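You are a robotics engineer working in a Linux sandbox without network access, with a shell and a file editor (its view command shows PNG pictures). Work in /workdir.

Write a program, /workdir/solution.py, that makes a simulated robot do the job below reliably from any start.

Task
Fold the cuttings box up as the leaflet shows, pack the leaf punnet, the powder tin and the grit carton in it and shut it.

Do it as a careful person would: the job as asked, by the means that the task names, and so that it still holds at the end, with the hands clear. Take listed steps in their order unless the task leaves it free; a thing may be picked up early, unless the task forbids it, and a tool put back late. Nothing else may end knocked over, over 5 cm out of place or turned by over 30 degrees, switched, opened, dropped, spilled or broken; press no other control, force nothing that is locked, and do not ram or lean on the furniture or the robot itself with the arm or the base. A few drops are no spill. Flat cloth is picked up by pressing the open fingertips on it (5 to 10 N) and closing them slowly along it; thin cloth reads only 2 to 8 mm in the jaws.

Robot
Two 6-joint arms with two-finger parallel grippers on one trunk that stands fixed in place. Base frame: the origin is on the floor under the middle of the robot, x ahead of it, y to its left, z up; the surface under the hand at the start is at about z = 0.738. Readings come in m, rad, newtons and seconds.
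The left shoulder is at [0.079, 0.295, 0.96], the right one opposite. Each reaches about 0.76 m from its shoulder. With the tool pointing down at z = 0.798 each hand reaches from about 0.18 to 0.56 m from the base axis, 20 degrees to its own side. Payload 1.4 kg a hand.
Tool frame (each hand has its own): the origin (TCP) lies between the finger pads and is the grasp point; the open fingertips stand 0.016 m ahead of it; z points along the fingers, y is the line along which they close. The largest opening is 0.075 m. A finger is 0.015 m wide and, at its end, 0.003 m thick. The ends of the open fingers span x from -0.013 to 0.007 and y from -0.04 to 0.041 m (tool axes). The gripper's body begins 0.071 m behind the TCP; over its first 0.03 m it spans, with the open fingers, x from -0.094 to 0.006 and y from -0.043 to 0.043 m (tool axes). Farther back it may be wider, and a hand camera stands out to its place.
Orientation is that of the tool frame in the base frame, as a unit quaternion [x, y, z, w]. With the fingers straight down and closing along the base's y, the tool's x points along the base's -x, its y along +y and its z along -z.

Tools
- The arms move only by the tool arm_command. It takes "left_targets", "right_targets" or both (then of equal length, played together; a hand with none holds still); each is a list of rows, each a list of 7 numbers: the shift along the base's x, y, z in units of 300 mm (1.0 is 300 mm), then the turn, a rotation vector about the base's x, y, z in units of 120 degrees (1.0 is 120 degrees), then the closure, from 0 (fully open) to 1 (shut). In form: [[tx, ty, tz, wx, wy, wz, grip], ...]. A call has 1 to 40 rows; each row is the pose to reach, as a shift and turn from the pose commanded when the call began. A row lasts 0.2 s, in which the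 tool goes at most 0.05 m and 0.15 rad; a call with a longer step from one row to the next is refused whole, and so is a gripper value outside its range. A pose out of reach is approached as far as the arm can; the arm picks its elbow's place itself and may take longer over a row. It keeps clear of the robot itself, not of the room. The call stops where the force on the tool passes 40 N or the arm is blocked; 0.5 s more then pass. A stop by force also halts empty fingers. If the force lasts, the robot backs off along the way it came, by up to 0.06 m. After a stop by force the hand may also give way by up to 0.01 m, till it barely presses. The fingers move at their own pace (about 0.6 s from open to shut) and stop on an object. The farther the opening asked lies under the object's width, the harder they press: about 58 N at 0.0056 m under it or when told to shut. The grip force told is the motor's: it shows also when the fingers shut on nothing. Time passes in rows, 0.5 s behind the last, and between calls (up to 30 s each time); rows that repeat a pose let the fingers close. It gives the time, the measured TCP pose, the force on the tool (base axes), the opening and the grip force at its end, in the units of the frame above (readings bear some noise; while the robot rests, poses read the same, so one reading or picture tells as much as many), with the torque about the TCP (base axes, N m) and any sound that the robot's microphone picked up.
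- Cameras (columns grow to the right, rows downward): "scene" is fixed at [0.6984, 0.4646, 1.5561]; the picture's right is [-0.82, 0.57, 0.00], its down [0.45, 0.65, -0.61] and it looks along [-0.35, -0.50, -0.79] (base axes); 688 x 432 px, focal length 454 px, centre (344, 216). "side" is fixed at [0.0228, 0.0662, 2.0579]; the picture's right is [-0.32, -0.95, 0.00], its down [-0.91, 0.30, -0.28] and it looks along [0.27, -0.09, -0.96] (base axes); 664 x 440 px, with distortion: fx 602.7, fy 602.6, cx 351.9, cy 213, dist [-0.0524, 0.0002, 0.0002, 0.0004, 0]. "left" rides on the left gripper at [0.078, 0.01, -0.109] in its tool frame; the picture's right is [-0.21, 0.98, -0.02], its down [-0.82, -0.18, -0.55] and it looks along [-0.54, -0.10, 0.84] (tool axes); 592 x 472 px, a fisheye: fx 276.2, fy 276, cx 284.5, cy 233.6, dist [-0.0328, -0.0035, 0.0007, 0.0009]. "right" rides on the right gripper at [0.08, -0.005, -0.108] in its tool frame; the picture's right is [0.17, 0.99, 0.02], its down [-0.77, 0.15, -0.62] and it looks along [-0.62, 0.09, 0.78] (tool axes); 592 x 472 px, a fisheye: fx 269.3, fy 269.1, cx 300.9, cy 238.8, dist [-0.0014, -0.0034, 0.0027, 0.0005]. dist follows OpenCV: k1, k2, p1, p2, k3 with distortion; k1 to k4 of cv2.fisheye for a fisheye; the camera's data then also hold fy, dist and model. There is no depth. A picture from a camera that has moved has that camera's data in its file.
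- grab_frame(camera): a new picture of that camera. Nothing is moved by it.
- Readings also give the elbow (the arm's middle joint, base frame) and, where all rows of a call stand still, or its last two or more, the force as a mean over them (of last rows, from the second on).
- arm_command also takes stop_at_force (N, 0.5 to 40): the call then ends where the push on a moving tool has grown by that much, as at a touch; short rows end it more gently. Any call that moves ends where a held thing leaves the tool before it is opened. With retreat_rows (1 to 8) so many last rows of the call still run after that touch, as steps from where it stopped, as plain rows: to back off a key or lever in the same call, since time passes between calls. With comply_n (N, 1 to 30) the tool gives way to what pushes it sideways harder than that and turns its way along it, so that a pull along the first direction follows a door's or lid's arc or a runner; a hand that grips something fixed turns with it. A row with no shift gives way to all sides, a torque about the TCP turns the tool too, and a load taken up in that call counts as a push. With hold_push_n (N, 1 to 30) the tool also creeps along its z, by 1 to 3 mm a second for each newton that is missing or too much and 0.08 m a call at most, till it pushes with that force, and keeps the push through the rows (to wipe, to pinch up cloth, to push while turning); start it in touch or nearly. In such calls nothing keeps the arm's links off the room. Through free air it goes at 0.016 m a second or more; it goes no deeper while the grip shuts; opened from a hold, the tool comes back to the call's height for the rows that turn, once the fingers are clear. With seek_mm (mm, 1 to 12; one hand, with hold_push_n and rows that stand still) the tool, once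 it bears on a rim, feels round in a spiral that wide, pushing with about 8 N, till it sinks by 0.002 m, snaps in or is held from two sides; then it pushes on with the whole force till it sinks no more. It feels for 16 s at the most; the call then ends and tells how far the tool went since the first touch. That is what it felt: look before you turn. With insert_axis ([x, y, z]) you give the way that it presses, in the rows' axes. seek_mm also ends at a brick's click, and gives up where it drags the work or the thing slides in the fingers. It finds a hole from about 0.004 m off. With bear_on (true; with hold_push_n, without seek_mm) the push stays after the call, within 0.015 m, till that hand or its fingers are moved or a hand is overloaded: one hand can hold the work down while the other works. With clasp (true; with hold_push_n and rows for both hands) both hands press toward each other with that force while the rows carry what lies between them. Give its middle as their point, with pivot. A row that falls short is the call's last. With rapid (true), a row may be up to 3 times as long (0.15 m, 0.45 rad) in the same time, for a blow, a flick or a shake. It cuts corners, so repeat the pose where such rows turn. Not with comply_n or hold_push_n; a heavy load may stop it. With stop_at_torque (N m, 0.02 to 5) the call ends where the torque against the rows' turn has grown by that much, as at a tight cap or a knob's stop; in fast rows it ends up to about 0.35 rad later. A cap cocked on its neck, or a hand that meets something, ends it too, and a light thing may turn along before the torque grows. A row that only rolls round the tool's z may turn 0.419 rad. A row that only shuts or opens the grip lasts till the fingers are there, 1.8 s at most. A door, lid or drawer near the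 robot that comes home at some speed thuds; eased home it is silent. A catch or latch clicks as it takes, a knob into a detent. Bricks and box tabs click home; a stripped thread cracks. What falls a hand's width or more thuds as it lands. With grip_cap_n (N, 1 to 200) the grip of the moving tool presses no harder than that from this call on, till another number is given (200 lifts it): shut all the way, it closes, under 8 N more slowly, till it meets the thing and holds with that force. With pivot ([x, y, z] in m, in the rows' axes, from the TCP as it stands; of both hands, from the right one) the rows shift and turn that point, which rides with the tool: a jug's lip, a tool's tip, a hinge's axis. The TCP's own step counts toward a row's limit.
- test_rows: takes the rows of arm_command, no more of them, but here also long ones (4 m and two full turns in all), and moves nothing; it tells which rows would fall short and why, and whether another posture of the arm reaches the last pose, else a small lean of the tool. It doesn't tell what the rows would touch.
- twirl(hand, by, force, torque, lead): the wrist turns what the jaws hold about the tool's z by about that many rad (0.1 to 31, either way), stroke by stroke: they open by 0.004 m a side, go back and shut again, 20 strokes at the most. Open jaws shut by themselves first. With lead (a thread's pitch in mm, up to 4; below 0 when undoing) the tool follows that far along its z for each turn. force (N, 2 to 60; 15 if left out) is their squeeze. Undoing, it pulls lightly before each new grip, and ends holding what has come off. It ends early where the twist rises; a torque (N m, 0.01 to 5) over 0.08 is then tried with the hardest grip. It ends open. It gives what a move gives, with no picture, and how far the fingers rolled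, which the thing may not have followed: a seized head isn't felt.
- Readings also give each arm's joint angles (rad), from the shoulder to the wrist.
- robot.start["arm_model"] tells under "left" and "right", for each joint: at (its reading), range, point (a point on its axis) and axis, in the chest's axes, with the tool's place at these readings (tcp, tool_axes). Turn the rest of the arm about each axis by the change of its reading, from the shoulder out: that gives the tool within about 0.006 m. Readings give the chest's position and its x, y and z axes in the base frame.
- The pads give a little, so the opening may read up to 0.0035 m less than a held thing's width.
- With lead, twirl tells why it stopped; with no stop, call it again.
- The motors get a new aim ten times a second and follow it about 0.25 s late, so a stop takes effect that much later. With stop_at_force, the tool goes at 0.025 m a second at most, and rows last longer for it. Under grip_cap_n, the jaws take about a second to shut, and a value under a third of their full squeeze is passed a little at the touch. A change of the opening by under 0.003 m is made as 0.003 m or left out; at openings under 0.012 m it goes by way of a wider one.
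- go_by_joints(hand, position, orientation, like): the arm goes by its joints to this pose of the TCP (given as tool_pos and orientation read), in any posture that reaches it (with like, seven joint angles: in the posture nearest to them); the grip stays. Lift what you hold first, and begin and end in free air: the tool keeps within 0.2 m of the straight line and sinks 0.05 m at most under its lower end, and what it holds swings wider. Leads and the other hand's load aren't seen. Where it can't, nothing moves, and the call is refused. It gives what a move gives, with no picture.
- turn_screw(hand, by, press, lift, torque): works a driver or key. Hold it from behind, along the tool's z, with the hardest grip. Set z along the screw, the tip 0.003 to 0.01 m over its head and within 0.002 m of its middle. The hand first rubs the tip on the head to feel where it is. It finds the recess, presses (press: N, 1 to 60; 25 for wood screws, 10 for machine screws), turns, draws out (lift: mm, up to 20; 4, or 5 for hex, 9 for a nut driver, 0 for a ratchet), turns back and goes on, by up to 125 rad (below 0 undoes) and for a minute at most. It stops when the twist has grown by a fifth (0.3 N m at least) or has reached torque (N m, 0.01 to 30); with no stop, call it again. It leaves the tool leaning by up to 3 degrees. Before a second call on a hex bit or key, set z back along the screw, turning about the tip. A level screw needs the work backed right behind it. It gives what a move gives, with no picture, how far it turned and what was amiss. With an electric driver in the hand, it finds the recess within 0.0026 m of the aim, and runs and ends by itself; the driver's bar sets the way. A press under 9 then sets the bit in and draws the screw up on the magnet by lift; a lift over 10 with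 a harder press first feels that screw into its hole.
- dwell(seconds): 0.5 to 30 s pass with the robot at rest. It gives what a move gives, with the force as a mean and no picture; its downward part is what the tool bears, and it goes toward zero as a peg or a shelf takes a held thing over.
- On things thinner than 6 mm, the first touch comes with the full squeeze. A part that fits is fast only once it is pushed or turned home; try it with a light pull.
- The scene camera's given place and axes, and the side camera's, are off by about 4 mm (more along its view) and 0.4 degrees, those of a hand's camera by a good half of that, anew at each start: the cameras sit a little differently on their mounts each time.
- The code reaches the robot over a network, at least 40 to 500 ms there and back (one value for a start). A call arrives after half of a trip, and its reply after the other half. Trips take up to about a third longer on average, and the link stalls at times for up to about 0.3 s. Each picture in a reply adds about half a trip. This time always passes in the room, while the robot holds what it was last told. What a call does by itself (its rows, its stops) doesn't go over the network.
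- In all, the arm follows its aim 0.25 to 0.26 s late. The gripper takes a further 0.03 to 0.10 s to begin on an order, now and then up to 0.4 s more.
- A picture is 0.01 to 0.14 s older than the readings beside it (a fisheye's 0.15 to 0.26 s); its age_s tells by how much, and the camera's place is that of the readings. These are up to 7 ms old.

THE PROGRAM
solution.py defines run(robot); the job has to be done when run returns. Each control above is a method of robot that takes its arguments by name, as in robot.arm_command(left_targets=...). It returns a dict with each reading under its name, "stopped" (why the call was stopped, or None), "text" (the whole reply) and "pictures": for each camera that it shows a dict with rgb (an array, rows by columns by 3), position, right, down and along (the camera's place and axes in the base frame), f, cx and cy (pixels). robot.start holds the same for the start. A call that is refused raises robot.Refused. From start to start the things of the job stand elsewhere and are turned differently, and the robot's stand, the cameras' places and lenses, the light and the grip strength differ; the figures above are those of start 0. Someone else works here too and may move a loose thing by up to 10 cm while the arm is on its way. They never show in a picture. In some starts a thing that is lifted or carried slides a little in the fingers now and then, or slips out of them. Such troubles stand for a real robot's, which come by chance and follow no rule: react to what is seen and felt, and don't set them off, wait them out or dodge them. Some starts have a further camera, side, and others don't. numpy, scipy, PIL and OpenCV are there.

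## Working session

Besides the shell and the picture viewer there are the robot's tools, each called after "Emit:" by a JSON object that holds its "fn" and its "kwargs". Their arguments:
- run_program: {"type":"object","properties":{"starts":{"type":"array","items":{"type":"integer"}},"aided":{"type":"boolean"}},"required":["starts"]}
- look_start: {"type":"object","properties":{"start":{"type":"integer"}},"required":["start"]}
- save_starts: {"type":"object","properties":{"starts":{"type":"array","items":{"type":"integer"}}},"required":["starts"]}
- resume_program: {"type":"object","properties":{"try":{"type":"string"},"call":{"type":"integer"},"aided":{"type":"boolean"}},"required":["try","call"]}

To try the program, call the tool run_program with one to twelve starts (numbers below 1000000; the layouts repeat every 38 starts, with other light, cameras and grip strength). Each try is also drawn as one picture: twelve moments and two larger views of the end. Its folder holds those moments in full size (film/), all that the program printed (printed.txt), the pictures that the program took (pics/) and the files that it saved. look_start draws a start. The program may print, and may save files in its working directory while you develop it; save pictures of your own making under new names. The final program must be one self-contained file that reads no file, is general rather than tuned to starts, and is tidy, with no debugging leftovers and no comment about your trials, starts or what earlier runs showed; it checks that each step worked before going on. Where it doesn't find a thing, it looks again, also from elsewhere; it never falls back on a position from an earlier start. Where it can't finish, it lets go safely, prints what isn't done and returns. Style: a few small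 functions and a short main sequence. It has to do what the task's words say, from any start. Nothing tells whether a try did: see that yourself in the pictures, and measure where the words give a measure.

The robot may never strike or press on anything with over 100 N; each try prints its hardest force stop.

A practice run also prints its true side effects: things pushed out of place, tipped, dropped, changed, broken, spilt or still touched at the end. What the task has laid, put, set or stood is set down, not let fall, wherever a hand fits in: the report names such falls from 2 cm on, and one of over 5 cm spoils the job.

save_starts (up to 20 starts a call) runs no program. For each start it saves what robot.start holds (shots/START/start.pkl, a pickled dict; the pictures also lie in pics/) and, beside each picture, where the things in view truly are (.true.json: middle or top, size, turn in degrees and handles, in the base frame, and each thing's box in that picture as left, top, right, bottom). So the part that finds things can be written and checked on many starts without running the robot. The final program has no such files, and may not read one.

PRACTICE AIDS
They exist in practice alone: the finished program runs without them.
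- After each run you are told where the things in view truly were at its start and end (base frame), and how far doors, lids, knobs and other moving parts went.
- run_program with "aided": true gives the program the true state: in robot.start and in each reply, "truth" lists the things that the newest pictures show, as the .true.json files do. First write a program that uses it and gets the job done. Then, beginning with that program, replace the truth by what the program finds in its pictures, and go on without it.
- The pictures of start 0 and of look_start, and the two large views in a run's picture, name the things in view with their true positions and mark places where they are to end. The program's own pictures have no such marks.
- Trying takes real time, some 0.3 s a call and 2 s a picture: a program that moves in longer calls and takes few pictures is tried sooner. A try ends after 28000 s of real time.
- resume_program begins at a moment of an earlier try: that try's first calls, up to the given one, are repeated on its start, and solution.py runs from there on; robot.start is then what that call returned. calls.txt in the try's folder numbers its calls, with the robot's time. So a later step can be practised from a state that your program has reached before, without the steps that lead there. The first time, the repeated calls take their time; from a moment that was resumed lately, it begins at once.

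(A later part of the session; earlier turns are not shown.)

Emit:
{"fn": "run_program", "kwargs": {"starts": [500,501,502,503,504,505,506,507,508,509,510,511], "aided": true}}

```text
start 500: the program ran to its end; ended at 849 s after 324 calls; force stops 0; side effects: none; picture: runs/087_start500/film.png
truly, at the start (base frame, m): cuttings box middle [0.446, 0.065, 0.742], turned -160.0 degrees; leaf punnet middle [0.478, -0.359, 0.751], turned 150.0 degrees; cuttings box inside top [0.446, 0.063, 0.744], turned -160.0 degrees; powder tin middle [0.249, 0.113, 0.752], turned -6.0 degrees; grit carton middle [0.369, 0.353, 0.751], turned 33.0 degrees; cuttings box inner wall middle [0.393, 0.207, 0.742], turned to -0.0 degrees (shut 90.0, open 0.0); cuttings box wall top middle [0.403, 0.181, 0.742], turned to -0.0 degrees (shut 90.0, open 0.0); cuttings box front wall middle [0.413, 0.154, 0.742], turned to -0.0 degrees (shut 90.0, open 0.0); cuttings box right front ear middle [0.313, 0.117, 0.742], turned to -0.0 degrees (shut 90.0, open 0.0); cuttings box right side middle [0.345, 0.028, 0.742], turned to -0.0 degrees (shut 90.0, open 0.0); cuttings box left front ear middle [0.514, 0.191, 0.742], turned to -0.0 degrees (shut 90.0, open 0.0); cuttings box right back ear middle [0.378, -0.061, 0.742], turned to 0.0 degrees (shut 90.0, open 0.0); cuttings box left side middle [0.546, 0.101, 0.742], turned to -0.0 degrees (shut 90.0, open 0.0); cuttings box right lid wing middle [0.42, -0.144, 0.742], turned to 0.0 degrees (shut 90.0, open 0.0); cuttings box back wall middle [0.478, -0.024, 0.742], turned to -0.0 degrees (shut 90.0, open 0.0); cuttings box left back ear middle [0.579, 0.013, 0.742], turned to 0.0 degrees (shut 90.0, open 0.0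)
truly, at the end (base frame, m): cuttings box middle [0.374, 0.042, 0.742], turned 180.0 degrees; leaf punnet middle [0.41, 0.038, 0.754], turned -91.0 degrees; cuttings box inside top [0.374, 0.04, 0.744], turned 180.0 degrees; powder tin middle [0.341, 0.066, 0.755], turned -52.0 degrees; grit carton middle [0.343, 0.015, 0.754], turned -1.0 degrees; cuttings box wall top middle [0.375, 0.108, 0.794], turned to 87.3 degrees (shut 90.0, open 0.0); cuttings box front wall middle [0.375, 0.111, 0.768], turned to 89.4 degrees (shut 90.0, open 0.0); cuttings box right front ear middle [0.322, 0.108, 0.768], turned to 89.6 degrees (shut 90.0, open 0.0); cuttings box inner wall middle [0.375, 0.104, 0.769], turned to 91.9 degrees (shut 90.0, open 0.0); cuttings box lid flap middle [0.375, 0.1, 0.768], turned to 85.6 degrees (shut 90.0, open 0.0); cuttings box left front ear middle [0.427, 0.108, 0.768], turned to 89.6 degrees (shut 90.0, open 0.0); cuttings box lid middle [0.374, 0.035, 0.791], turned to 94.1 degrees (shut 90.0, open 0.0); cuttings box right side middle [0.292, 0.043, 0.768], turned to 89.7 degrees (shut 90.0, open 0.0); cuttings box right lid wing middle [0.297, 0.038, 0.772], turned to 90.3 degrees (shut 90.0, open 0.0); cuttings box left side middle [0.456, 0.041, 0.768], turned to 89.7 degrees (shut 90.0, open 0.0); cuttings box left lid wing middle [0.449, 0.037, 0.772], turned to 94.6 degrees (shut 90.0, open 0.0)
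truly, parts that move: cuttings box inner wall turns from 90 (shut) to 0 (open) degrees: -0 at the start, -0 to 114.3 on the way, 91.9 at the end; cuttings box wall top turns from 90 (shut) to 0 (open) degrees: -0 at the start, -0 to 97.4 on the way, 87.3 at the end; cuttings box front wall turns from 90 (shut) to 0 (open) degrees: -0 at the start, -0.1 to 90.5 on the way, 89.4 at the end; cuttings box right front ear turns from 90 (shut) to 0 (open) degrees: -0 at the start, -68.1 to 142.7 on the way, 89.6 at the end; cuttings box right side turns from 90 (shut) to 0 (open) degrees: -0 at the start, -0 to 157.7 on the way, 89.7 at the end; cuttings box left front ear turns from 90 (shut) to 0 (open) degrees: -0 at the start, -27.9 to 143.1 on the way, 89.6 at the end; cuttings box right back ear turns from 90 (shut) to 0 (open) degrees: 0 at the start, -68.1 to 143 on the way, 89.5 at the end; cuttings box left side turns from 90 (shut) to 0 (open) degrees: -0 at the start, -0 to 146.8 on the way, 89.7 at the end
The box is folded, packed and shut.

start 501: the program ran to its end; ended at 1041 s after 354 calls; force stops 0; side effects: none; picture: runs/087_start501/film.png
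truly, at the start (base frame, m): cuttings box middle [0.383, 0.15, 0.747], turned 169.0 degrees; leaf punnet middle [0.347, -0.322, 0.756], turned -81.0 degrees; cuttings box inside top [0.383, 0.149, 0.748], turned 169.0 degrees; powder tin middle [0.571, 0.216, 0.756], turned 157.0 degrees; grit carton middle [0.463, 0.423, 0.755], turned 41.0 degrees; cuttings box right lid wing middle [0.253, -0.015, 0.747], turned to 0.0 degrees (shut 90.0, open 0.0); cuttings box right front ear middle [0.297, 0.264, 0.747], turned to -0.0 degrees (shut 90.0, open 0.0); cuttings box lid middle [0.348, -0.03, 0.747], turned to -0.0 degrees (shut 90.0, open 0.0); cuttings box right back ear middle [0.26, 0.078, 0.747], turned to 0.0 degrees (shut 90.0, open 0.0); cuttings box right side middle [0.278, 0.171, 0.747], turned to -0.0 degrees (shut 90.0, open 0.0); cuttings box front wall middle [0.401, 0.243, 0.747], turned to -0.0 degrees (shut 90.0, open 0.0); cuttings box lid flap middle [0.331, -0.114, 0.747], turned to 0.0 degrees (shut 90.0, open 0.0); cuttings box wall top middle [0.407, 0.272, 0.747], turned to -0.0 degrees (shut 90.0, open 0.0); cuttings box back wall middle [0.365, 0.057, 0.747], turned to -0.0 degrees (shut 90.0, open 0.0); cuttings box inner wall middle [0.413, 0.3, 0.747], turned to -0.0 degrees (shut 90.0, open 0.0); cuttings box left lid wing middle [0.441, -0.052, 0.747], turned to 0.0 degrees (shut 90.0, open 0.0)
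truly, at the end (base frame, m): cuttings box middle [0.38, 0.046, 0.747], turned -180.0 degrees; leaf punnet middle [0.413, 0.042, 0.759], turned 90.0 degrees; cuttings box inside top [0.38, 0.044, 0.748], turned -180.0 degrees; powder tin middle [0.345, 0.078, 0.77], turned 3.0 degrees; grit carton middle [0.349, 0.02, 0.758], turned -1.0 degrees; cuttings box wall top middle [0.38, 0.112, 0.798], turned to 87.3 degrees (shut 90.0, open 0.0); cuttings box front wall middle [0.38, 0.115, 0.773], turned to 89.4 degrees (shut 90.0, open 0.0); cuttings box right front ear middle [0.328, 0.112, 0.773], turned to 89.6 degrees (shut 90.0, open 0.0); cuttings box inner wall middle [0.38, 0.108, 0.773], turned to 91.9 degrees (shut 90.0, open 0.0); cuttings box lid flap middle [0.38, 0.104, 0.773], turned to 85.5 degrees (shut 90.0, open 0.0); cuttings box left front ear middle [0.433, 0.112, 0.773], turned to 89.6 degrees (shut 90.0, open 0.0); cuttings box lid middle [0.38, 0.039, 0.796], turned to 94.2 degrees (shut 90.0, open 0.0); cuttings box right side middle [0.299, 0.046, 0.773], turned to 89.6 degrees (shut 90.0, open 0.0); cuttings box right lid wing middle [0.303, 0.041, 0.777], turned to 90.0 degrees (shut 90.0, open 0.0); cuttings box left side middle [0.462, 0.046, 0.773], turned to 89.6 degrees (shut 90.0, open 0.0); cuttings box left lid wing middle [0.456, 0.041, 0.777], turned to 95.4 degrees (shut 90.0, open 0.0)
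truly, parts that move: cuttings box right lid wing turns from 90 (shut) to 0 (open) degrees: 0 at the start, 0 to 172 on the way, 90 at the end; cuttings box right front ear turns from 90 (shut) to 0 (open) degrees: -0 at the start, -68.9 to 143.2 on the way, 89.6 at the end; cuttings box lid turns from 90 (shut) to 0 (open) degrees: -0 at the start, -1.1 to 94.2 on the way, 94.2 at the end; cuttings box right back ear turns from 90 (shut) to 0 (open) degrees: 0 at the start, -68.9 to 142.9 on the way, 89.5 at the end; cuttings box right side turns from 90 (shut) to 0 (open) degrees: -0 at the start, -0 to 157.9 on the way, 89.6 at the end; cuttings box front wall turns from 90 (shut) to 0 (open) degrees: -0 at the start, -0.1 to 90.5 on the way, 89.4 at the end; cuttings box lid flap turns from 90 (shut) to 0 (open) degrees: 0 at the start, 0 to 135.2 on the way, 85.5 at the end; cuttings box wall top turns from 90 (shut) to 0 (open) degrees: -0 at the start, -0 to 97.4 on the way, 87.3 at the end
The box is folded, packed and shut.

start 502: the program ran to its end; ended at 831 s after 312 calls; force stops 0; side effects: none; picture: runs/087_start502/film.png
truly, at the start (base frame, m): cuttings box middle [0.362, 0.004, 0.738], turned 9.0 degrees; leaf punnet middle [0.302, 0.389, 0.747], turned -18.0 degrees; cuttings box inside top [0.362, 0.005, 0.739], turned 9.0 degrees; powder tin middle [0.399, -0.397, 0.747], turned -16.0 degrees; grit carton middle [0.509, 0.319, 0.746], turned 33.0 degrees; cuttings box left front ear middle [0.271, -0.107, 0.738], turned to -0.0 degrees (shut 90.0, open 0.0); cuttings box wall top middle [0.381, -0.118, 0.738], turned to -0.0 degrees (shut 90.0, open 0.0); cuttings box front wall middle [0.377, -0.09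, 0.738], turned to -0.0 degrees (shut 90.0, open 0.0); cuttings box inner wall middle [0.386, -0.146, 0.738], turned to -0.0 degrees (shut 90.0, open 0.0); cuttings box left side middle [0.256, -0.013, 0.738], turned to -0.0 degrees (shut 90.0, open 0.0); cuttings box right front ear middle [0.483, -0.073, 0.738], turned to -0.0 degrees (shut 90.0, open 0.0); cuttings box lid middle [0.333, 0.186, 0.738], turned to 0.0 degrees (shut 90.0, open 0.0); cuttings box lid flap middle [0.32, 0.27, 0.738], turned to 0.0 degrees (shut 90.0, open 0.0); cuttings box right side middle [0.468, 0.021, 0.738], turned to -0.0 degrees (shut 90.0, open 0.0); cuttings box left lid wing middle [0.238, 0.174, 0.738], turned to 0.0 degrees (shut 90.0, open 0.0); cuttings box right lid wing middle [0.427, 0.204, 0.738], turned to 0.0 degrees (shut 90.0, open 0.0)
truly, at the end (base frame, m): cuttings box middle [0.375, -0.052, 0.738], turned 0.0 degrees; leaf punnet middle [0.409, -0.05, 0.75], turned -88.0 degrees; cuttings box inside top [0.375, -0.05, 0.739], turned 0.0 degrees; powder tin middle [0.342, -0.076, 0.75], turned 90.0 degrees; grit carton middle [0.345, -0.023, 0.749], turned 0.0 degrees; cuttings box wall top middle [0.374, -0.118, 0.789], turned to 86.4 degrees (shut 90.0, open 0.0); cuttings box front wall middle [0.374, -0.121, 0.764], turned to 89.4 degrees (shut 90.0, open 0.0); cuttings box inner wall middle [0.374, -0.114, 0.764], turned to 92.8 degrees (shut 90.0, open 0.0); cuttings box left front ear middle [0.322, -0.118, 0.764], turned to 89.6 degrees (shut 90.0, open 0.0); cuttings box lid flap middle [0.374, -0.11, 0.764], turned to 85.5 degrees (shut 90.0, open 0.0); cuttings box lid middle [0.375, -0.045, 0.787], turned to 94.2 degrees (shut 90.0, open 0.0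); cuttings box left side middle [0.293, -0.052, 0.764], turned to 89.7 degrees (shut 90.0, open 0.0); cuttings box left lid wing middle [0.298, -0.047, 0.768], turned to 89.7 degrees (shut 90.0, open 0.0); cuttings box right side middle [0.456, -0.053, 0.764], turned to 89.7 degrees (shut 90.0, open 0.0); cuttings box right lid wing middle [0.45, -0.048, 0.768], turned to 94.9 degrees (shut 90.0, open 0.0); cuttings box back wall middle [0.375, 0.018, 0.764], turned to 87.7 degrees (shut 90.0, open 0.0)
truly, parts that move: cuttings box left front ear turns from 90 (shut) to 0 (open) degrees: -0 at the start, -61.9 to 142.8 on the way, 89.6 at the end; cuttings box wall top turns from 90 (shut) to 0 (open) degrees: -0 at the start, -0 to 97.7 on the way, 86.4 at the end; cuttings box front wall turns from 90 (shut) to 0 (open) degrees: -0 at the start, -0.1 to 90.5 on the way, 89.4 at the end; cuttings box inner wall turns from 90 (shut) to 0 (open) degrees: -0 at the start, -0 to 114.3 on the way, 92.8 at the end; cuttings box left side turns from 90 (shut) to 0 (open) degrees: -0 at the start, -0 to 155.9 on the way, 89.7 at the end; cuttings box right front ear turns from 90 (shut) to 0 (open) degrees: -0 at the start, -27.9 to 143.1 on the way, 89.6 at the end; cuttings box lid turns from 90 (shut) to 0 (open) degrees: 0 at the start, -0.8 to 94.4 on the way, 94.2 at the end; cuttings box lid flap turns from 90 (shut) to 0 (open) degrees: 0 at the start, 0 to 134.4 on the way, 85.5 at the end
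The box is folded, packed and shut.

start 503: the program ran to its end; ended at 918 s after 351 calls; force stops 0; side effects: none; picture: runs/087_start503/film.png
truly, at the start (base frame, m): cuttings box middle [0.539, 0.112, 0.744], turned 147.0 degrees; leaf punnet middle [0.339, 0.463, 0.754], turned -127.0 degrees; cuttings box inside top [0.538, 0.111, 0.745], turned 147.0 degrees; powder tin middle [0.331, 0.269, 0.753], turned 98.0 degrees; grit carton middle [0.481, -0.313, 0.753], turned -136.0 degrees; cuttings box right lid wing middle [0.357, 0.007, 0.744], turned to 0.0 degrees (shut 90.0, open 0.0); cuttings box lid flap middle [0.393, -0.114, 0.744], turned to 0.0 degrees (shut 90.0, open 0.0); cuttings box right back ear middle [0.398, 0.091, 0.744], turned to 0.0 degrees (shut 90.0, open 0.0); cuttings box lid middle [0.439, -0.043, 0.744], turned to 0.0 degrees (shut 90.0, open 0.0); cuttings box right side middle [0.449, 0.17, 0.744], turned to -0.0 degrees (shut 90.0, open 0.0); cuttings box right front ear middle [0.5, 0.25, 0.744], turned to -0.0 degrees (shut 90.0, open 0.0); cuttings box back wall middle [0.487, 0.033, 0.744], turned to -0.0 degrees (shut 90.0, open 0.0); cuttings box left lid wing middle [0.518, -0.097, 0.744], turned to 0.0 degrees (shut 90.0, open 0.0); cuttings box front wall middle [0.59, 0.192, 0.744], turned to -0.0 degrees (shut 90.0, open 0.0); cuttings box wall top middle [0.606, 0.216, 0.744], turned to -0.0 degrees (shut 90.0, open 0.0); cuttings box inner wall middle [0.621, 0.24, 0.744], turned to -0.0 degrees (shut 90.0, open 0.0)
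truly, at the end (base frame, m): cuttings box middle [0.416, 0.036, 0.744], turned -176.0 degrees; leaf punnet middle [0.451, 0.031, 0.757], turned 94.0 degrees; cuttings box inside top [0.416, 0.035, 0.745], turned -176.0 degrees; powder tin middle [0.383, 0.057, 0.756], turned 16.0 degrees; grit carton middle [0.388, 0.009, 0.756], turned -177.0 degrees; cuttings box wall top middle [0.412, 0.102, 0.795], turned to 86.0 degrees (shut 90.0, open 0.0); cuttings box front wall middle [0.412, 0.105, 0.769], turned to 89.4 degrees (shut 90.0, open 0.0); cuttings box right front ear middle [0.36, 0.099, 0.769], turned to 89.6 degrees (shut 90.0, open 0.0); cuttings box inner wall middle [0.412, 0.098, 0.77], turned to 93.1 degrees (shut 90.0, open 0.0); cuttings box lid flap middle [0.413, 0.094, 0.768], turned to 85.0 degrees (shut 90.0, open 0.0); cuttings box left front ear middle [0.464, 0.105, 0.769], turned to 89.6 degrees (shut 90.0, open 0.0); cuttings box right back ear middle [0.368, -0.033, 0.769], turned to 89.5 degrees (shut 90.0, open 0.0); cuttings box lid middle [0.417, 0.029, 0.792], turned to 94.7 degrees (shut 90.0, open 0.0); cuttings box right side middle [0.335, 0.031, 0.769], turned to 89.7 degrees (shut 90.0, open 0.0); cuttings box back wall middle [0.421, -0.034, 0.769], turned to 87.7 degrees (shut 90.0, open 0.0); cuttings box right lid wing middle [0.34, 0.027, 0.773], turned to 90.0 degrees (shut 90.0, open 0.0)
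truly, parts that move: cuttings box right lid wing turns from 90 (shut) to 0 (open) degrees: 0 at the start, 0 to 172 on the way, 90 at the end; cuttings box lid flap turns from 90 (shut) to 0 (open) degrees: 0 at the start, 0 to 137.6 on the way, 85 at the end; cuttings box right back ear turns from 90 (shut) to 0 (open) degrees: 0 at the start, -72.8 to 142.8 on the way, 89.5 at the end; cuttings box lid turns from 90 (shut) to 0 (open) degrees: 0 at the start, -0.9 to 94.8 on the way, 94.7 at the end; cuttings box right side turns from 90 (shut) to 0 (open) degrees: -0 at the start, -0 to 159.1 on the way, 89.7 at the end; cuttings box right front ear turns from 90 (shut) to 0 (open) degrees: -0 at the start, -72.9 to 142.3 on the way, 89.6 at the end; cuttings box back wall turns from 90 (shut) to 0 (open) degrees: -0 at the start, -1.8 to 90.5 on the way, 87.7 at the end; cuttings box left lid wing turns from 90 (shut) to 0 (open) degrees: 0 at the start, 0 to 172 on the way, 94.1 at the end
The box is folded, packed and shut.

start 504: the program ran to its end; ended at 921 s after 360 calls; force stops 0; side effects: none; picture: runs/087_start504/film.png
truly, at the start (base frame, m): cuttings box middle [0.455, -0.203, 0.743], turned 10.0 degrees; leaf punnet middle [0.256, -0.413, 0.752], turned 107.0 degrees; cuttings box inside top [0.455, -0.202, 0.744], turned 10.0 degrees; powder tin middle [0.298, 0.167, 0.752], turned -37.0 degrees; grit carton middle [0.36, 0.279, 0.752], turned -58.0 degrees; cuttings box left side middle [0.35, -0.222, 0.743], turned to -0.0 degrees (shut 90.0, open 0.0); cuttings box left back ear middle [0.334, -0.129, 0.743], turned to 0.0 degrees (shut 90.0, open 0.0); cuttings box left front ear middle [0.366, -0.315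, 0.743], turned to -0.0 degrees (shut 90.0, open 0.0); cuttings box back wall middle [0.439, -0.11, 0.743], turned to -0.0 degrees (shut 90.0, open 0.0); cuttings box left lid wing middle [0.329, -0.035, 0.743], turned to 0.0 degrees (shut 90.0, open 0.0); cuttings box front wall middle [0.471, -0.297, 0.743], turned to -0.0 degrees (shut 90.0, open 0.0); cuttings box lid flap middle [0.41, 0.062, 0.743], turned to 0.0 degrees (shut 90.0, open 0.0); cuttings box wall top middle [0.476, -0.325, 0.743], turned to -0.0 degrees (shut 90.0, open 0.0); cuttings box inner wall middle [0.481, -0.353, 0.743], turned to -0.0 degrees (shut 90.0, open 0.0); cuttings box lid middle [0.424, -0.022, 0.743], turned to 0.0 degrees (shut 90.0, open 0.0); cuttings box right side middle [0.561, -0.185, 0.743], turned to -0.0 degrees (shut 90.0, open 0.0)
truly, at the end (base frame, m): cuttings box middle [0.377, -0.047, 0.743], turned -1.0 degrees; leaf punnet middle [0.412, -0.04, 0.755], turned -91.0 degrees; cuttings box inside top [0.377, -0.045, 0.744], turned -1.0 degrees; powder tin middle [0.343, -0.017, 0.755], turned -100.0 degrees; grit carton middle [0.348, -0.069, 0.755], turned -1.0 degrees; cuttings box wall top middle [0.376, -0.113, 0.794], turned to 86.5 degrees (shut 90.0, open 0.0); cuttings box front wall middle [0.376, -0.116, 0.768], turned to 89.4 degrees (shut 90.0, open 0.0); cuttings box left front ear middle [0.324, -0.112, 0.768], turned to 89.6 degrees (shut 90.0, open 0.0); cuttings box inner wall middle [0.376, -0.109, 0.769], turned to 92.7 degrees (shut 90.0, open 0.0); cuttings box lid flap middle [0.376, -0.105, 0.768], turned to 85.5 degrees (shut 90.0, open 0.0); cuttings box right front ear middle [0.428, -0.114, 0.768], turned to 89.6 degrees (shut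 90.0, open 0.0); cuttings box lid middle [0.377, -0.04, 0.792], turned to 94.3 degrees (shut 90.0, open 0.0); cuttings box left side middle [0.295, -0.046, 0.768], turned to 89.7 degrees (shut 90.0, open 0.0); cuttings box left lid wing middle [0.3, -0.041, 0.772], turned to 90.1 degrees (shut 90.0, open 0.0); cuttings box right side middle [0.458, -0.048, 0.768], turned to 89.7 degrees (shut 90.0, open 0.0); cuttings box right lid wing middle [0.452, -0.043, 0.772], turned to 94.8 degrees (shut 90.0, open 0.0)
truly, parts that move: cuttings box left side turns from 90 (shut) to 0 (open) degrees: -0 at the start, -0 to 152.7 on the way, 89.7 at the end; cuttings box left back ear turns from 90 (shut) to 0 (open) degrees: 0 at the start, -51.2 to 142.7 on the way, 89.5 at the end; cuttings box left front ear turns from 90 (shut) to 0 (open) degrees: -0 at the start, -51.2 to 143 on the way, 89.6 at the end; cuttings box back wall turns from 90 (shut) to 0 (open) degrees: -0 at the start, -1.8 to 90.5 on the way, 87.7 at the end; cuttings box left lid wing turns from 90 (shut) to 0 (open) degrees: 0 at the start, 0 to 172 on the way, 90.1 at the end; cuttings box front wall turns from 90 (shut) to 0 (open) degrees: -0 at the start, -0.1 to 90.5 on the way, 89.4 at the end; cuttings box lid flap turns from 90 (shut) to 0 (open) degrees: 0 at the start, 0 to 135.6 on the way, 85.5 at the end; cuttings box wall top turns from 90 (shut) to 0 (open) degrees: -0 at the start, -0 to 96.8 on the way, 86.5 at the end
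The box is folded, packed and shut.

start 505: the program ran to its end; ended at 948 s after 359 calls; force stops 0; side effects: none; picture: runs/087_start505/film.png
truly, at the start (base frame, m): cuttings box middle [0.497, -0.12, 0.736], turned 163.0 degrees; leaf punnet middle [0.357, 0.035, 0.746], turned -129.0 degrees; cuttings box inside top [0.497, -0.122, 0.738], turned 163.0 degrees; powder tin middle [0.464, 0.127, 0.745], turned -6.0 degrees; grit carton middle [0.603, 0.185, 0.746], turned 140.0 degrees; cuttings box right side middle [0.395, -0.089, 0.736], turned to -0.0 degrees (shut 90.0, open 0.0); cuttings box right back ear middle [0.368, -0.179, 0.736], turned to 0.0 degrees (shut 90.0, open 0.0); cuttings box right front ear middle [0.422, 0.002, 0.736], turned to -0.0 degrees (shut 90.0, open 0.0); cuttings box right lid wing middle [0.351, -0.271, 0.736], turned to 0.0 degrees (shut 90.0, open 0.0); cuttings box back wall middle [0.47, -0.211, 0.736], turned to -0.0 degrees (shut 90.0, open 0.0); cuttings box lid middle [0.444, -0.296, 0.736], turned to 0.0 degrees (shut 90.0, open 0.0); cuttings box front wall middle [0.525, -0.029, 0.736], turned to -0.0 degrees (shut 90.0, open 0.0); cuttings box wall top middle [0.533, -0.002, 0.736], turned to -0.0 degrees (shut 90.0, open 0.0); cuttings box inner wall middle [0.541, 0.026, 0.736], turned to -0.0 degrees (shut 90.0, open 0.0); cuttings box lid flap middle [0.419, -0.377, 0.736], turned to 0.0 degrees (shut 90.0, open 0.0); cuttings box left side middle [0.6, -0.151, 0.736], turned to -0.0 degrees (shut 90.0, open 0.0)
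truly, at the end (base frame, m): cuttings box middle [0.378, 0.054, 0.736], turned -178.0 degrees; leaf punnet middle [0.413, 0.049, 0.749], turned -88.0 degrees; cuttings box inside top [0.378, 0.052, 0.738], turned -178.0 degrees; powder tin middle [0.345, 0.077, 0.748], turned -73.0 degrees; grit carton middle [0.352, 0.027, 0.749], turned -178.0 degrees; cuttings box wall top middle [0.376, 0.12, 0.788], turned to 86.5 degrees (shut 90.0, open 0.0); cuttings box front wall middle [0.376, 0.123, 0.762], turned to 89.4 degrees (shut 90.0, open 0.0); cuttings box inner wall middle [0.376, 0.116, 0.763], turned to 92.7 degrees (shut 90.0, open 0.0); cuttings box left front ear middle [0.428, 0.122, 0.762], turned to 89.6 degrees (shut 90.0, open 0.0); cuttings box lid flap middle [0.376, 0.112, 0.76], turned to 84.5 degrees (shut 90.0, open 0.0); cuttings box lid middle [0.378, 0.047, 0.784], turned to 95.2 degrees (shut 90.0, open 0.0); cuttings box right side middle [0.296, 0.051, 0.762], turned to 89.8 degrees (shut 90.0, open 0.0); cuttings box right lid wing middle [0.301, 0.046, 0.765], turned to 90.1 degrees (shut 90.0, open 0.0); cuttings box left side middle [0.46, 0.057, 0.762], turned to 89.8 degrees (shut 90.0, open 0.0); cuttings box left lid wing middle [0.454, 0.052, 0.765], turned to 94.5 degrees (shut 90.0, open 0.0); cuttings box back wall middle [0.38, -0.016, 0.762], turned to 87.7 degrees (shut 90.0, open 0.0)
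truly, parts that move: cuttings box right side turns from 90 (shut) to 0 (open) degrees: -0 at the start, -0 to 157.8 on the way, 89.8 at the end; cuttings box right back ear turns from 90 (shut) to 0 (open) degrees: 0 at the start, -68.5 to 143 on the way, 89.5 at the end; cuttings box right front ear turns from 90 (shut) to 0 (open) degrees: -0 at the start, -68.5 to 142.5 on the way, 89.6 at the end; cuttings box right lid wing turns from 90 (shut) to 0 (open) degrees: 0 at the start, 0 to 172 on the way, 90.1 at the end; cuttings box back wall turns from 90 (shut) to 0 (open) degrees: -0 at the start, -1.3 to 90.5 on the way, 87.7 at the end; cuttings box lid turns from 90 (shut) to 0 (open) degrees: 0 at the start, -1 to 95.2 on the way, 95.2 at the end; cuttings box front wall turns from 90 (shut) to 0 (open) degrees: -0 at the start, -0.1 to 90.5 on the way, 89.4 at the end; cuttings box wall top turns from 90 (shut) to 0 (open) degrees: -0 at the start, -0 to 98 on the way, 86.5 at the end
The box is folded, packed and shut.

start 506: the program ran to its end; ended at 892 s after 349 calls; force stops 0; side effects: none; picture: runs/087_start506/film.png
truly, at the start (base frame, m): cuttings box middle [0.449, -0.017, 0.749], turned 148.0 degrees; leaf punnet middle [0.531, -0.375, 0.758], turned 35.0 degrees; cuttings box inside top [0.448, -0.019, 0.75], turned 148.0 degrees; powder tin middle [0.619, 0.248, 0.758], turned -87.0 degrees; grit carton middle [0.414, 0.256, 0.757], turned 51.0 degrees; cuttings box right lid wing middle [0.268, -0.125, 0.749], turned to 0.0 degrees (shut 90.0, open 0.0); cuttings box right back ear middle [0.308, -0.04, 0.749], turned to 0.0 degrees (shut 90.0, open 0.0); cuttings box lid middle [0.351, -0.173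, 0.749], turned to 0.0 degrees (shut 90.0, open 0.0); cuttings box back wall middle [0.399, -0.097, 0.749], turned to -0.0 degrees (shut 90.0, open 0.0); cuttings box lid flap middle [0.306, -0.245, 0.749], turned to 0.0 degrees (shut 90.0, open 0.0); cuttings box right side middle [0.358, 0.04, 0.749], turned to -0.0 degrees (shut 90.0, open 0.0); cuttings box left lid wing middle [0.431, -0.227, 0.749], turned to 0.0 degrees (shut 90.0, open 0.0); cuttings box left back ear middle [0.49, -0.154, 0.749], turned to 0.0 degrees (shut 90.0, open 0.0); cuttings box left side middle [0.54, -0.074, 0.749], turned to -0.0 degrees (shut 90.0, open 0.0); cuttings box right front ear middle [0.409, 0.12, 0.749], turned to -0.0 degrees (shut 90.0, open 0.0); cuttings box front wall middle [0.5, 0.063, 0.749], turned to -0.0 degrees (shut 90.0, open 0.0)
truly, at the end (base frame, m): cuttings box middle [0.38, 0.045, 0.749], turned -179.0 degrees; leaf punnet middle [0.414, 0.044, 0.761], turned 92.0 degrees; cuttings box inside top [0.38, 0.043, 0.75], turned -179.0 degrees; powder tin middle [0.347, 0.068, 0.761], turned -168.0 degrees; grit carton middle [0.348, 0.016, 0.76], turned 2.0 degrees; cuttings box wall top middle [0.378, 0.111, 0.8], turned to 87.7 degrees (shut 90.0, open 0.0); cuttings box front wall middle [0.378, 0.114, 0.774], turned to 89.4 degrees (shut 90.0, open 0.0); cuttings box inner wall middle [0.378, 0.107, 0.775], turned to 91.5 degrees (shut 90.0, open 0.0); cuttings box right front ear middle [0.326, 0.109, 0.774], turned to 89.6 degrees (shut 90.0, open 0.0); cuttings box lid flap middle [0.378, 0.102, 0.775], turned to 85.5 degrees (shut 90.0, open 0.0); cuttings box left front ear middle [0.43, 0.112, 0.774], turned to 89.6 degrees (shut 90.0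, open 0.0); cuttings box lid middle [0.38, 0.037, 0.798], turned to 94.2 degrees (shut 90.0, open 0.0); cuttings box right side middle [0.298, 0.042, 0.774], turned to 89.7 degrees (shut 90.0, open 0.0); cuttings box right lid wing middle [0.303, 0.038, 0.778], turned to 89.8 degrees (shut 90.0, open 0.0); cuttings box left side middle [0.461, 0.047, 0.774], turned to 89.7 degrees (shut 90.0, open 0.0); cuttings box left lid wing middle [0.455, 0.042, 0.779], turned to 94.8 degrees (shut 90.0, open 0.0)
truly, parts that move: cuttings box right lid wing turns from 90 (shut) to 0 (open) degrees: 0 at the start, 0 to 172 on the way, 89.8 at the end; cuttings box right back ear turns from 90 (shut) to 0 (open) degrees: 0 at the start, -68.2 to 143.1 on the way, 89.5 at the end; cuttings box lid turns from 90 (shut) to 0 (open) degrees: 0 at the start, -0.8 to 94.5 on the way, 94.2 at the end; cuttings box back wall turns from 90 (shut) to 0 (open) degrees: -0 at the start, -1.3 to 90.5 on the way, 88 at the end; cuttings box lid flap turns from 90 (shut) to 0 (open) degrees: 0 at the start, 0 to 133 on the way, 85.5 at the end; cuttings box right side turns from 90 (shut) to 0 (open) degrees: -0 at the start, -0 to 157.7 on the way, 89.7 at the end; cuttings box left lid wing turns from 90 (shut) to 0 (open) degrees: 0 at the start, 0 to 172 on the way, 94.8 at the end; cuttings box left back ear turns from 90 (shut) to 0 (open) degrees: 0 at the start, -27.5 to 143.1 on the way, 89.5 at the end
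The box is folded, packed and shut.

start 507: the program ran to its end; ended at 820 s after 311 calls; force stops 0; side effects: none; picture: runs/087_start507/film.png
truly, at the start (base frame, m): cuttings box middle [0.338, -0.03, 0.74], turned -21.0 degrees; leaf punnet middle [0.398, 0.367, 0.749], turned -147.0 degrees; cuttings box inside top [0.339, -0.028, 0.741], turned -21.0 degrees; powder tin middle [0.429, -0.346, 0.749], turned -6.0 degrees; grit carton middle [0.302, 0.319, 0.748], turned 33.0 degrees; cuttings box lid flap middle [0.433, 0.222, 0.74], turned to 0.0 degrees (shut 90.0, open 0.0); cuttings box left lid wing middle [0.314, 0.179, 0.74], turned to 0.0 degrees (shut 90.0, open 0.0); cuttings box lid middle [0.403, 0.143, 0.74], turned to 0.0 degrees (shut 90.0, open 0.0); cuttings box right lid wing middle [0.494, 0.112, 0.74], turned to 0.0 degrees (shut 90.0, open 0.0); cuttings box front wall middle [0.305, -0.118, 0.74], turned to -0.0 degrees (shut 90.0, open 0.0); cuttings box wall top middle [0.295, -0.145, 0.74], turned to -0.0 degrees (shut 90.0, open 0.0); cuttings box left front ear middle [0.204, -0.081, 0.74], turned to -0.0 degrees (shut 90.0, open 0.0); cuttings box left back ear middle [0.271, 0.096, 0.74], turned to 0.0 degrees (shut 90.0, open 0.0); cuttings box inner wall middle [0.285, -0.172, 0.74], turned to -0.0 degrees (shut 90.0, open 0.0); cuttings box back wall middle [0.371, 0.059, 0.74], turned to -0.0 degrees (shut 90.0, open 0.0); cuttings box left side middle [0.238, 0.008, 0.74], turned to -0.0 degrees (shut 90.0, open 0.0)
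truly, at the end (base frame, m): cuttings box middle [0.376, -0.049, 0.74], turned 0.0 degrees; leaf punnet middle [0.409, -0.045, 0.752], turned 90.0 degrees; powder tin middle [0.342, -0.072, 0.752], turned 91.0 degrees; grit carton middle [0.348, -0.022, 0.751], turned 0.0 degrees; cuttings box wall top middle [0.376, -0.115, 0.791], turned to 86.9 degrees (shut 90.0, open 0.0); cuttings box front wall middle [0.376, -0.118, 0.765], turned to 89.4 degrees (shut 90.0, open 0.0); cuttings box left front ear middle [0.324, -0.115, 0.765], turned to 89.6 degrees (shut 90.0, open 0.0); cuttings box inner wall middle [0.376, -0.111, 0.766], turned to 92.3 degrees (shut 90.0, open 0.0); cuttings box lid flap middle [0.376, -0.106, 0.764], turned to 85.0 degrees (shut 90.0, open 0.0); cuttings box lid middle [0.376, -0.042, 0.788], turned to 94.7 degrees (shut 90.0, open 0.0); cuttings box left side middle [0.295, -0.049, 0.765], turned to 89.7 degrees (shut 90.0, open 0.0); cuttings box left lid wing middle [0.299, -0.044, 0.769], turned to 90.0 degrees (shut 90.0, open 0.0); cuttings box right side middle [0.458, -0.049, 0.765], turned to 89.7 degrees (shut 90.0, open 0.0); cuttings box right lid wing middle [0.452, -0.044, 0.769], turned to 94.4 degrees (shut 90.0, open 0.0); cuttings box back wall middle [0.376, 0.022, 0.765], turned to 87.7 degrees (shut 90.0, open 0.0); cuttings box left back ear middle [0.323, 0.017, 0.765], turned to 89.5 degrees (shut 90.0, open 0.0)
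truly, parts that move: cuttings box lid flap turns from 90 (shut) to 0 (open) degrees: 0 at the start, 0 to 130.1 on the way, 85 at the end; cuttings box left lid wing turns from 90 (shut) to 0 (open) degrees: 0 at the start, 0 to 172 on the way, 90 at the end; cuttings box lid turns from 90 (shut) to 0 (open) degrees: 0 at the start, -0.9 to 94.9 on the way, 94.7 at the end; cuttings box right lid wing turns from 90 (shut) to 0 (open) degrees: 0 at the start, 0 to 172 on the way, 94.4 at the end; cuttings box front wall turns from 90 (shut) to 0 (open) degrees: -0 at the start, -0.1 to 90.5 on the way, 89.4 at the end; cuttings box wall top turns from 90 (shut) to 0 (open) degrees: -0 at the start, -0 to 97.8 on the way, 86.9 at the end; cuttings box left front ear turns from 90 (shut) to 0 (open) degrees: -0 at the start, -68.2 to 142.6 on the way, 89.6 at the end; cuttings box left back ear turns from 90 (shut) to 0 (open) degrees: 0 at the start, -68.2 to 143.4 on the way, 89.5 at the end
The box is folded, packed and shut.

start 508: the program ran to its end; ended at 927 s after 341 calls; force stops 0; side effects: none; picture: runs/087_start508/film.png
truly, at the start (base frame, m): cuttings box middle [0.362, -0.158, 0.75], turned 14.0 degrees; leaf punnet middle [0.399, -0.479, 0.759], turned 40.0 degrees; cuttings box inside top [0.362, -0.156, 0.752], turned 14.0 degrees; powder tin middle [0.406, 0.285, 0.759], turned 124.0 degrees; grit carton middle [0.322, 0.224, 0.759], turned -56.0 degrees; cuttings box lid flap middle [0.296, 0.103, 0.75], turned to 0.0 degrees (shut 90.0, open 0.0); cuttings box lid middle [0.317, 0.021, 0.75], turned to 0.0 degrees (shut 90.0, open 0.0); cuttings box left side middle [0.259, -0.184, 0.75], turned to -0.0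 degrees (shut 90.0, open 0.0); cuttings box right lid wing middle [0.41, 0.047, 0.75], turned to 0.0 degrees (shut 90.0, open 0.0); cuttings box left back ear middle [0.236, -0.093, 0.75], turned to 0.0 degrees (shut 90.0, open 0.0); cuttings box left lid wing middle [0.223, 0.0, 0.75], turned to 0.0 degrees (shut 90.0, open 0.0); cuttings box back wall middle [0.339, -0.066, 0.75], turned to -0.0 degrees (shut 90.0, open 0.0); cuttings box left front ear middle [0.282, -0.276, 0.75], turned to -0.0 degrees (shut 90.0, open 0.0); cuttings box front wall middle [0.386, -0.25, 0.75], turned to -0.0 degrees (shut 90.0, open 0.0); cuttings box wall top middle [0.393, -0.278, 0.75], turned to -0.0 degrees (shut 90.0, open 0.0); cuttings box right back ear middle [0.443, -0.04, 0.75], turned to 0.0 degrees (shut 90.0, open 0.0)
truly, at the end (base frame, m): cuttings box middle [0.377, -0.045, 0.75], turned -2.0 degrees; leaf punnet middle [0.411, -0.039, 0.762], turned 89.0 degrees; grit carton middle [0.346, -0.065, 0.762], turned -1.0 degrees; cuttings box wall top middle [0.375, -0.111, 0.801], turned to 87.2 degrees (shut 90.0, open 0.0); cuttings box front wall middle [0.375, -0.115, 0.776], turned to 89.4 degrees (shut 90.0, open 0.0); cuttings box inner wall middle [0.375, -0.108, 0.776], turned to 92.0 degrees (shut 90.0, open 0.0); cuttings box left front ear middle [0.323, -0.11, 0.776], turned to 89.6 degrees (shut 90.0, open 0.0); cuttings box right front ear middle [0.427, -0.113, 0.776], turned to 89.6 degrees (shut 90.0, open 0.0); cuttings box lid flap middle [0.375, -0.103, 0.774], turned to 84.5 degrees (shut 90.0, open 0.0); cuttings box lid middle [0.377, -0.038, 0.798], turned to 95.2 degrees (shut 90.0, open 0.0); cuttings box left side middle [0.295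, -0.043, 0.776], turned to 89.8 degrees (shut 90.0, open 0.0); cuttings box left lid wing middle [0.3, -0.038, 0.779], turned to 90.3 degrees (shut 90.0, open 0.0); cuttings box back wall middle [0.379, 0.025, 0.776], turned to 87.7 degrees (shut 90.0, open 0.0); cuttings box right side middle [0.458, -0.048, 0.776], turned to 89.8 degrees (shut 90.0, open 0.0); cuttings box right lid wing middle [0.452, -0.043, 0.779], turned to 94.8 degrees (shut 90.0, open 0.0); cuttings box left back ear middle [0.326, 0.022, 0.776], turned to 89.5 degrees (shut 90.0, open 0.0)
truly, parts that move: cuttings box lid flap turns from 90 (shut) to 0 (open) degrees: 0 at the start, 0 to 132.7 on the way, 84.5 at the end; cuttings box lid turns from 90 (shut) to 0 (open) degrees: 0 at the start, -1 to 95.2 on the way, 95.2 at the end; cuttings box left side turns from 90 (shut) to 0 (open) degrees: -0 at the start, -0 to 159.1 on the way, 89.8 at the end; cuttings box right lid wing turns from 90 (shut) to 0 (open) degrees: 0 at the start, 0 to 172 on the way, 94.8 at the end; cuttings box left back ear turns from 90 (shut) to 0 (open) degrees: 0 at the start, -72.8 to 142.8 on the way, 89.5 at the end; cuttings box left lid wing turns from 90 (shut) to 0 (open) degrees: 0 at the start, 0 to 172 on the way, 90.3 at the end; cuttings box back wall turns from 90 (shut) to 0 (open) degrees: -0 at the start, -1.1 to 90.5 on the way, 87.7 at the end; cuttings box left front ear turns from 90 (shut) to 0 (open) degrees: -0 at the start, -72.8 to 143.1 on the way, 89.6 at the end
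The box is folded, packed and shut.

start 509: the program ran to its end; ended at 931 s after 336 calls; force stops 0; side effects: none; picture: runs/087_start509/film.png
truly, at the start (base frame, m): cuttings box middle [0.361, 0.087, 0.743], turned -138.0 degrees; leaf punnet middle [0.497, 0.335, 0.752], turned -55.0 degrees; cuttings box inside top [0.362, 0.086, 0.745], turned -138.0 degrees; powder tin middle [0.243, 0.312, 0.752], turned -100.0 degrees; grit carton middle [0.257, -0.317, 0.752], turned -122.0 degrees; cuttings box right side middle [0.281, 0.016, 0.743], turned to -0.0 degrees (shut 90.0, open 0.0); cuttings box right back ear middle [0.344, -0.054, 0.743], turned to 0.0 degrees (shut 90.0, open 0.0); cuttings box right front ear middle [0.218, 0.087, 0.743], turned to -0.0 degrees (shut 90.0, open 0.0); cuttings box back wall middle [0.424, 0.017, 0.743], turned to -0.0 degrees (shut 90.0, open 0.0); cuttings box right lid wing middle [0.414, -0.116, 0.743], turned to 0.0 degrees (shut 90.0, open 0.0); cuttings box front wall middle [0.298, 0.158, 0.743], turned to -0.0 degrees (shut 90.0, open 0.0); cuttings box lid middle [0.483, -0.05, 0.743], turned to 0.0 degrees (shut 90.0, open 0.0); cuttings box inner wall middle [0.26, 0.201, 0.743], turned to -0.0 degrees (shut 90.0, open 0.0); cuttings box wall top middle [0.278, 0.18, 0.743], turned to -0.0 degrees (shut 90.0, open 0.0); cuttings box left front ear middle [0.377, 0.23, 0.743], turned to -0.0 degrees (shut 90.0, open 0.0); cuttings box left side middle [0.441, 0.159, 0.743], turned to -0.0 degrees (shut 90.0, open 0.0)
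truly, at the end (base frame, m): cuttings box middle [0.374, 0.044, 0.743], turned -179.0 degrees; leaf punnet middle [0.409, 0.038, 0.755], turned -89.0 degrees; cuttings box inside top [0.374, 0.042, 0.745], turned -179.0 degrees; powder tin middle [0.342, 0.065, 0.755], turned 169.0 degrees; cuttings box wall top middle [0.374, 0.11, 0.794], turned to 87.9 degrees (shut 90.0, open 0.0); cuttings box front wall middle [0.374, 0.113, 0.769], turned to 89.4 degrees (shut 90.0, open 0.0); cuttings box inner wall middle [0.374, 0.106, 0.769], turned to 91.3 degrees (shut 90.0, open 0.0); cuttings box right front ear middle [0.321, 0.109, 0.769], turned to 89.6 degrees (shut 90.0, open 0.0); cuttings box lid flap middle [0.374, 0.101, 0.768], turned to 85.1 degrees (shut 90.0, open 0.0); cuttings box left front ear middle [0.426, 0.11, 0.769], turned to 89.6 degrees (shut 90.0, open 0.0); cuttings box lid middle [0.374, 0.036, 0.791], turned to 94.7 degrees (shut 90.0, open 0.0); cuttings box right side middle [0.293, 0.043, 0.769], turned to 89.7 degrees (shut 90.0, open 0.0); cuttings box right lid wing middle [0.297, 0.038, 0.772], turned to 90.4 degrees (shut 90.0, open 0.0); cuttings box left side middle [0.456, 0.044, 0.769], turned to 89.7 degrees (shut 90.0, open 0.0); cuttings box left lid wing middle [0.45, 0.039, 0.772], turned to 95.1 degrees (shut 90.0, open 0.0); cuttings box back wall middle [0.375, -0.027, 0.769], turned to 87.7 degrees (shut 90.0, open 0.0)
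truly, parts that move: cuttings box right side turns from 90 (shut) to 0 (open) degrees: -0 at the start, -0 to 158.4 on the way, 89.7 at the end; cuttings box right back ear turns from 90 (shut) to 0 (open) degrees: 0 at the start, -70.4 to 142.6 on the way, 89.5 at the end; cuttings box right front ear turns from 90 (shut) to 0 (open) degrees: -0 at the start, -70.4 to 142.7 on the way, 89.6 at the end; cuttings box back wall turns from 90 (shut) to 0 (open) degrees: -0 at the start, -0.7 to 90.5 on the way, 87.7 at the end; cuttings box right lid wing turns from 90 (shut) to 0 (open) degrees: 0 at the start, 0 to 172 on the way, 90.4 at the end; cuttings box front wall turns from 90 (shut) to 0 (open) degrees: -0 at the start, -0.1 to 90.5 on the way, 89.4 at the end; cuttings box lid turns from 90 (shut) to 0 (open) degrees: 0 at the start, -1 to 94.9 on the way, 94.7 at the end; cuttings box inner wall turns from 90 (shut) to 0 (open) degrees: -0 at the start, -0 to 116.9 on the way, 91.3 at the end
The box is folded, packed and shut.

start 510: the program ran to its end; ended at 1007 s after 379 calls; force stops 0; side effects: none; picture: runs/087_start510/film.png
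truly, at the start (base frame, m): cuttings box middle [0.516, 0.021, 0.742], turned 3.0 degrees; leaf punnet middle [0.304, 0.102, 0.751], turned -129.0 degrees; cuttings box inside top [0.516, 0.022, 0.744], turned 3.0 degrees; powder tin middle [0.34, 0.348, 0.752], turned 99.0 degrees; grit carton middle [0.554, -0.247, 0.751], turned -18.0 degrees; cuttings box left front ear middle [0.414, -0.079, 0.742], turned to -0.0 degrees (shut 90.0, open 0.0); cuttings box left lid wing middle [0.411, 0.203, 0.742], turned to 0.0 degrees (shut 90.0, open 0.0); cuttings box left side middle [0.409, 0.016, 0.742], turned to -0.0 degrees (shut 90.0, open 0.0); cuttings box left back ear middle [0.405, 0.11, 0.742], turned to 0.0 degrees (shut 90.0, open 0.0); cuttings box lid middle [0.507, 0.205, 0.742], turned to 0.0 degrees (shut 90.0, open 0.0); cuttings box front wall middle [0.521, -0.074, 0.742], turned to -0.0 degrees (shut 90.0, open 0.0); cuttings box wall top middle [0.522, -0.103, 0.742], turned to -0.0 degrees (shut 90.0, open 0.0); cuttings box inner wall middle [0.523, -0.131, 0.742], turned to -0.0 degrees (shut 90.0, open 0.0); cuttings box lid flap middle [0.503, 0.29, 0.742], turned to 0.0 degrees (shut 90.0, open 0.0); cuttings box back wall middle [0.512, 0.115, 0.742], turned to -0.0 degrees (shut 90.0, open 0.0); cuttings box right lid wing middle [0.603, 0.212, 0.742], turned to 0.0 degrees (shut 90.0, open 0.0)
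truly, at the end (base frame, m): cuttings box middle [0.357, -0.053, 0.742], turned -2.0 degrees; leaf punnet middle [0.391, -0.051, 0.754], turned -92.0 degrees; cuttings box inside top [0.357, -0.051, 0.744], turned -2.0 degrees; powder tin middle [0.324, -0.022, 0.755], turned -2.0 degrees; grit carton middle [0.326, -0.071, 0.754], turned -2.0 degrees; cuttings box wall top middle [0.355, -0.119, 0.794], turned to 87.5 degrees (shut 90.0, open 0.0); cuttings box front wall middle [0.355, -0.122, 0.768], turned to 89.4 degrees (shut 90.0, open 0.0); cuttings box inner wall middle [0.355, -0.115, 0.769], turned to 91.7 degrees (shut 90.0, open 0.0); cuttings box right front ear middle [0.407, -0.12, 0.768], turned to 89.6 degrees (shut 90.0, open 0.0); cuttings box lid flap middle [0.355, -0.11, 0.767], turned to 84.9 degrees (shut 90.0, open 0.0); cuttings box left front ear middle [0.303, -0.117, 0.768], turned to 89.6 degrees (shut 90.0, open 0.0); cuttings box lid middle [0.357, -0.046, 0.791], turned to 94.8 degrees (shut 90.0, open 0.0); cuttings box right side middle [0.439, -0.055, 0.768], turned to 89.7 degrees (shut 90.0, open 0.0); cuttings box right lid wing middle [0.433, -0.05, 0.771], turned to 94.6 degrees (shut 90.0, open 0.0); cuttings box left side middle [0.276, -0.05, 0.768], turned to 89.7 degrees (shut 90.0, open 0.0); cuttings box left lid wing middle [0.28, -0.045, 0.771], turned to 90.2 degrees (shut 90.0, open 0.0)
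truly, parts that move: cuttings box left front ear turns from 90 (shut) to 0 (open) degrees: -0 at the start, -68.7 to 142.6 on the way, 89.6 at the end; cuttings box left lid wing turns from 90 (shut) to 0 (open) degrees: 0 at the start, 0 to 172 on the way, 90.2 at the end; cuttings box left side turns from 90 (shut) to 0 (open) degrees: -0 at the start, -0 to 157.8 on the way, 89.7 at the end; cuttings box left back ear turns from 90 (shut) to 0 (open) degrees: 0 at the start, -68.6 to 143.5 on the way, 89.5 at the end; cuttings box lid turns from 90 (shut) to 0 (open) degrees: 0 at the start, -1 to 94.9 on the way, 94.8 at the end; cuttings box front wall turns from 90 (shut) to 0 (open) degrees: -0 at the start, -0.1 to 90.5 on the way, 89.4 at the end; cuttings box wall top turns from 90 (shut) to 0 (open) degrees: -0 at the start, -0.4 to 97.6 on the way, 87.5 at the end; cuttings box inner wall turns from 90 (shut) to 0 (open) degrees: -0 at the start, -0.1 to 109.6 on the way, 91.7 at the end
The box is folded, packed and shut.

start 511: the program ran to its end; ended at 139 s after 79 calls; force stops 0; side effects: none; picture: runs/087_start511/film.png
truly, at the start (base frame, m): cuttings box middle [0.337, -0.099, 0.733], turned -164.0 degrees; leaf punnet middle [0.288, -0.455, 0.742], turned 151.0 degrees; cuttings box inside top [0.337, -0.1, 0.735], turned -164.0 degrees; powder tin middle [0.504, 0.053, 0.743], turned 82.0 degrees; grit carton middle [0.343, 0.187, 0.742], turned 107.0 degrees; cuttings box right lid wing middle [0.294, -0.305, 0.733], turned to 0.0 degrees (shut 90.0, open 0.0); cuttings box lid middle [0.386, -0.276, 0.733], turned to 0.0 degrees (shut 90.0, open 0.0); cuttings box lid flap middle [0.409, -0.358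, 0.733], turned to 0.0 degrees (shut 90.0, open 0.0); cuttings box right back ear middle [0.259, -0.218, 0.733], turned to 0.0 degrees (shut 90.0, open 0.0); cuttings box back wall middle [0.362, -0.19, 0.733], turned to -0.0 degrees (shut 90.0, open 0.0); cuttings box inner wall middle [0.296, 0.048, 0.733], turned to -0.0 degrees (shut 90.0, open 0.0); cuttings box wall top middle [0.304, 0.02, 0.733], turned to -0.0 degrees (shut 90.0, open 0.0); cuttings box front wall middle [0.311, -0.007, 0.733], turned to -0.0 degrees (shut 90.0, open 0.0); cuttings box left lid wing middle [0.48, -0.253, 0.733], turned to 0.0 degrees (shut 90.0, open 0.0); cuttings box right front ear middle [0.208, -0.036, 0.733], turned to -0.0 degrees (shut 90.0, open 0.0); cuttings box left back ear middle [0.465, -0.161, 0.733], turned to 0.0 degrees (shut 90.0, open 0.0)
truly, at the end (base frame, m): cuttings box middle [0.337, -0.099, 0.733], turned -164.0 degrees; leaf punnet middle [0.407, -0.484, 0.742], turned 159.0 degrees; cuttings box inside top [0.337, -0.1, 0.735], turned -164.0 degrees; powder tin middle [0.49, -0.003, 0.743], turned 81.0 degrees; grit carton middle [0.381, 0.359, 0.742], turned 140.0 degrees; cuttings box left side middle [0.44, -0.07, 0.733], turned to -0.0 degrees (shut 90.0, open 0.0); cuttings box left front ear middle [0.414, 0.022, 0.733], turned to -0.0 degrees (shut 90.0, open 0.0); cuttings box left back ear middle [0.465, -0.161, 0.733], turned to 0.0 degrees (shut 90.0, open 0.0); cuttings box front wall middle [0.311, -0.007, 0.733], turned to -0.0 degrees (shut 90.0, open 0.0); cuttings box back wall middle [0.362, -0.19, 0.733], turned to -0.0 degrees (shut 90.0, open 0.0); cuttings box wall top middle [0.304, 0.02, 0.733], turned to -0.0 degrees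 (shut 90.0, open 0.0); cuttings box left lid wing middle [0.48, -0.253, 0.733], turned to 0.0 degrees (shut 90.0, open 0.0); cuttings box inner wall middle [0.296, 0.048, 0.733], turned to -0.0 degrees (shut 90.0, open 0.0); cuttings box lid middle [0.386, -0.276, 0.733], turned to 0.0 degrees (shut 90.0, open 0.0); cuttings box right side middle [0.234, -0.127, 0.733], turned to -0.0 degrees (shut 90.0, open 0.0); box leaflet middle [0.704, -0.26, 0.864], turned -92.0 degrees
truly, parts that move: cuttings box right lid wing turns from 90 (shut) to 0 (open) degrees: 0 at the start, 0 to 0 on the way, 0 at the end; cuttings box lid turns from 90 (shut) to 0 (open) degrees: 0 at the start, 0 to 0 on the way, 0 at the end; cuttings box lid flap turns from 90 (shut) to 0 (open) degrees: 0 at the start, 0 to 0 on the way, 0 at the end; cuttings box right back ear turns from 90 (shut) to 0 (open) degrees: 0 at the start, 0 to 0 on the way, 0 at the end; cuttings box back wall turns from 90 (shut) to 0 (open) degrees: -0 at the start, -0 to -0 on the way, -0 at the end; cuttings box inner wall turns from 90 (shut) to 0 (open) degrees: -0 at the start, -0 to -0 on the way, -0 at the end; cuttings box wall top turns from 90 (shut) to 0 (open) degrees: -0 at the start, -0 to -0 on the way, -0 at the end; cuttings box front wall turns from 90 (shut) to 0 (open) degrees: -0 at the start, -0 to -0 on the way, -0 at the end
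Stopped: a pose was out of reach. Not done: laying out the blank, sides up, ears in, front wall up and locked, wings and flap up, packing, back wall up and lid shut.
```

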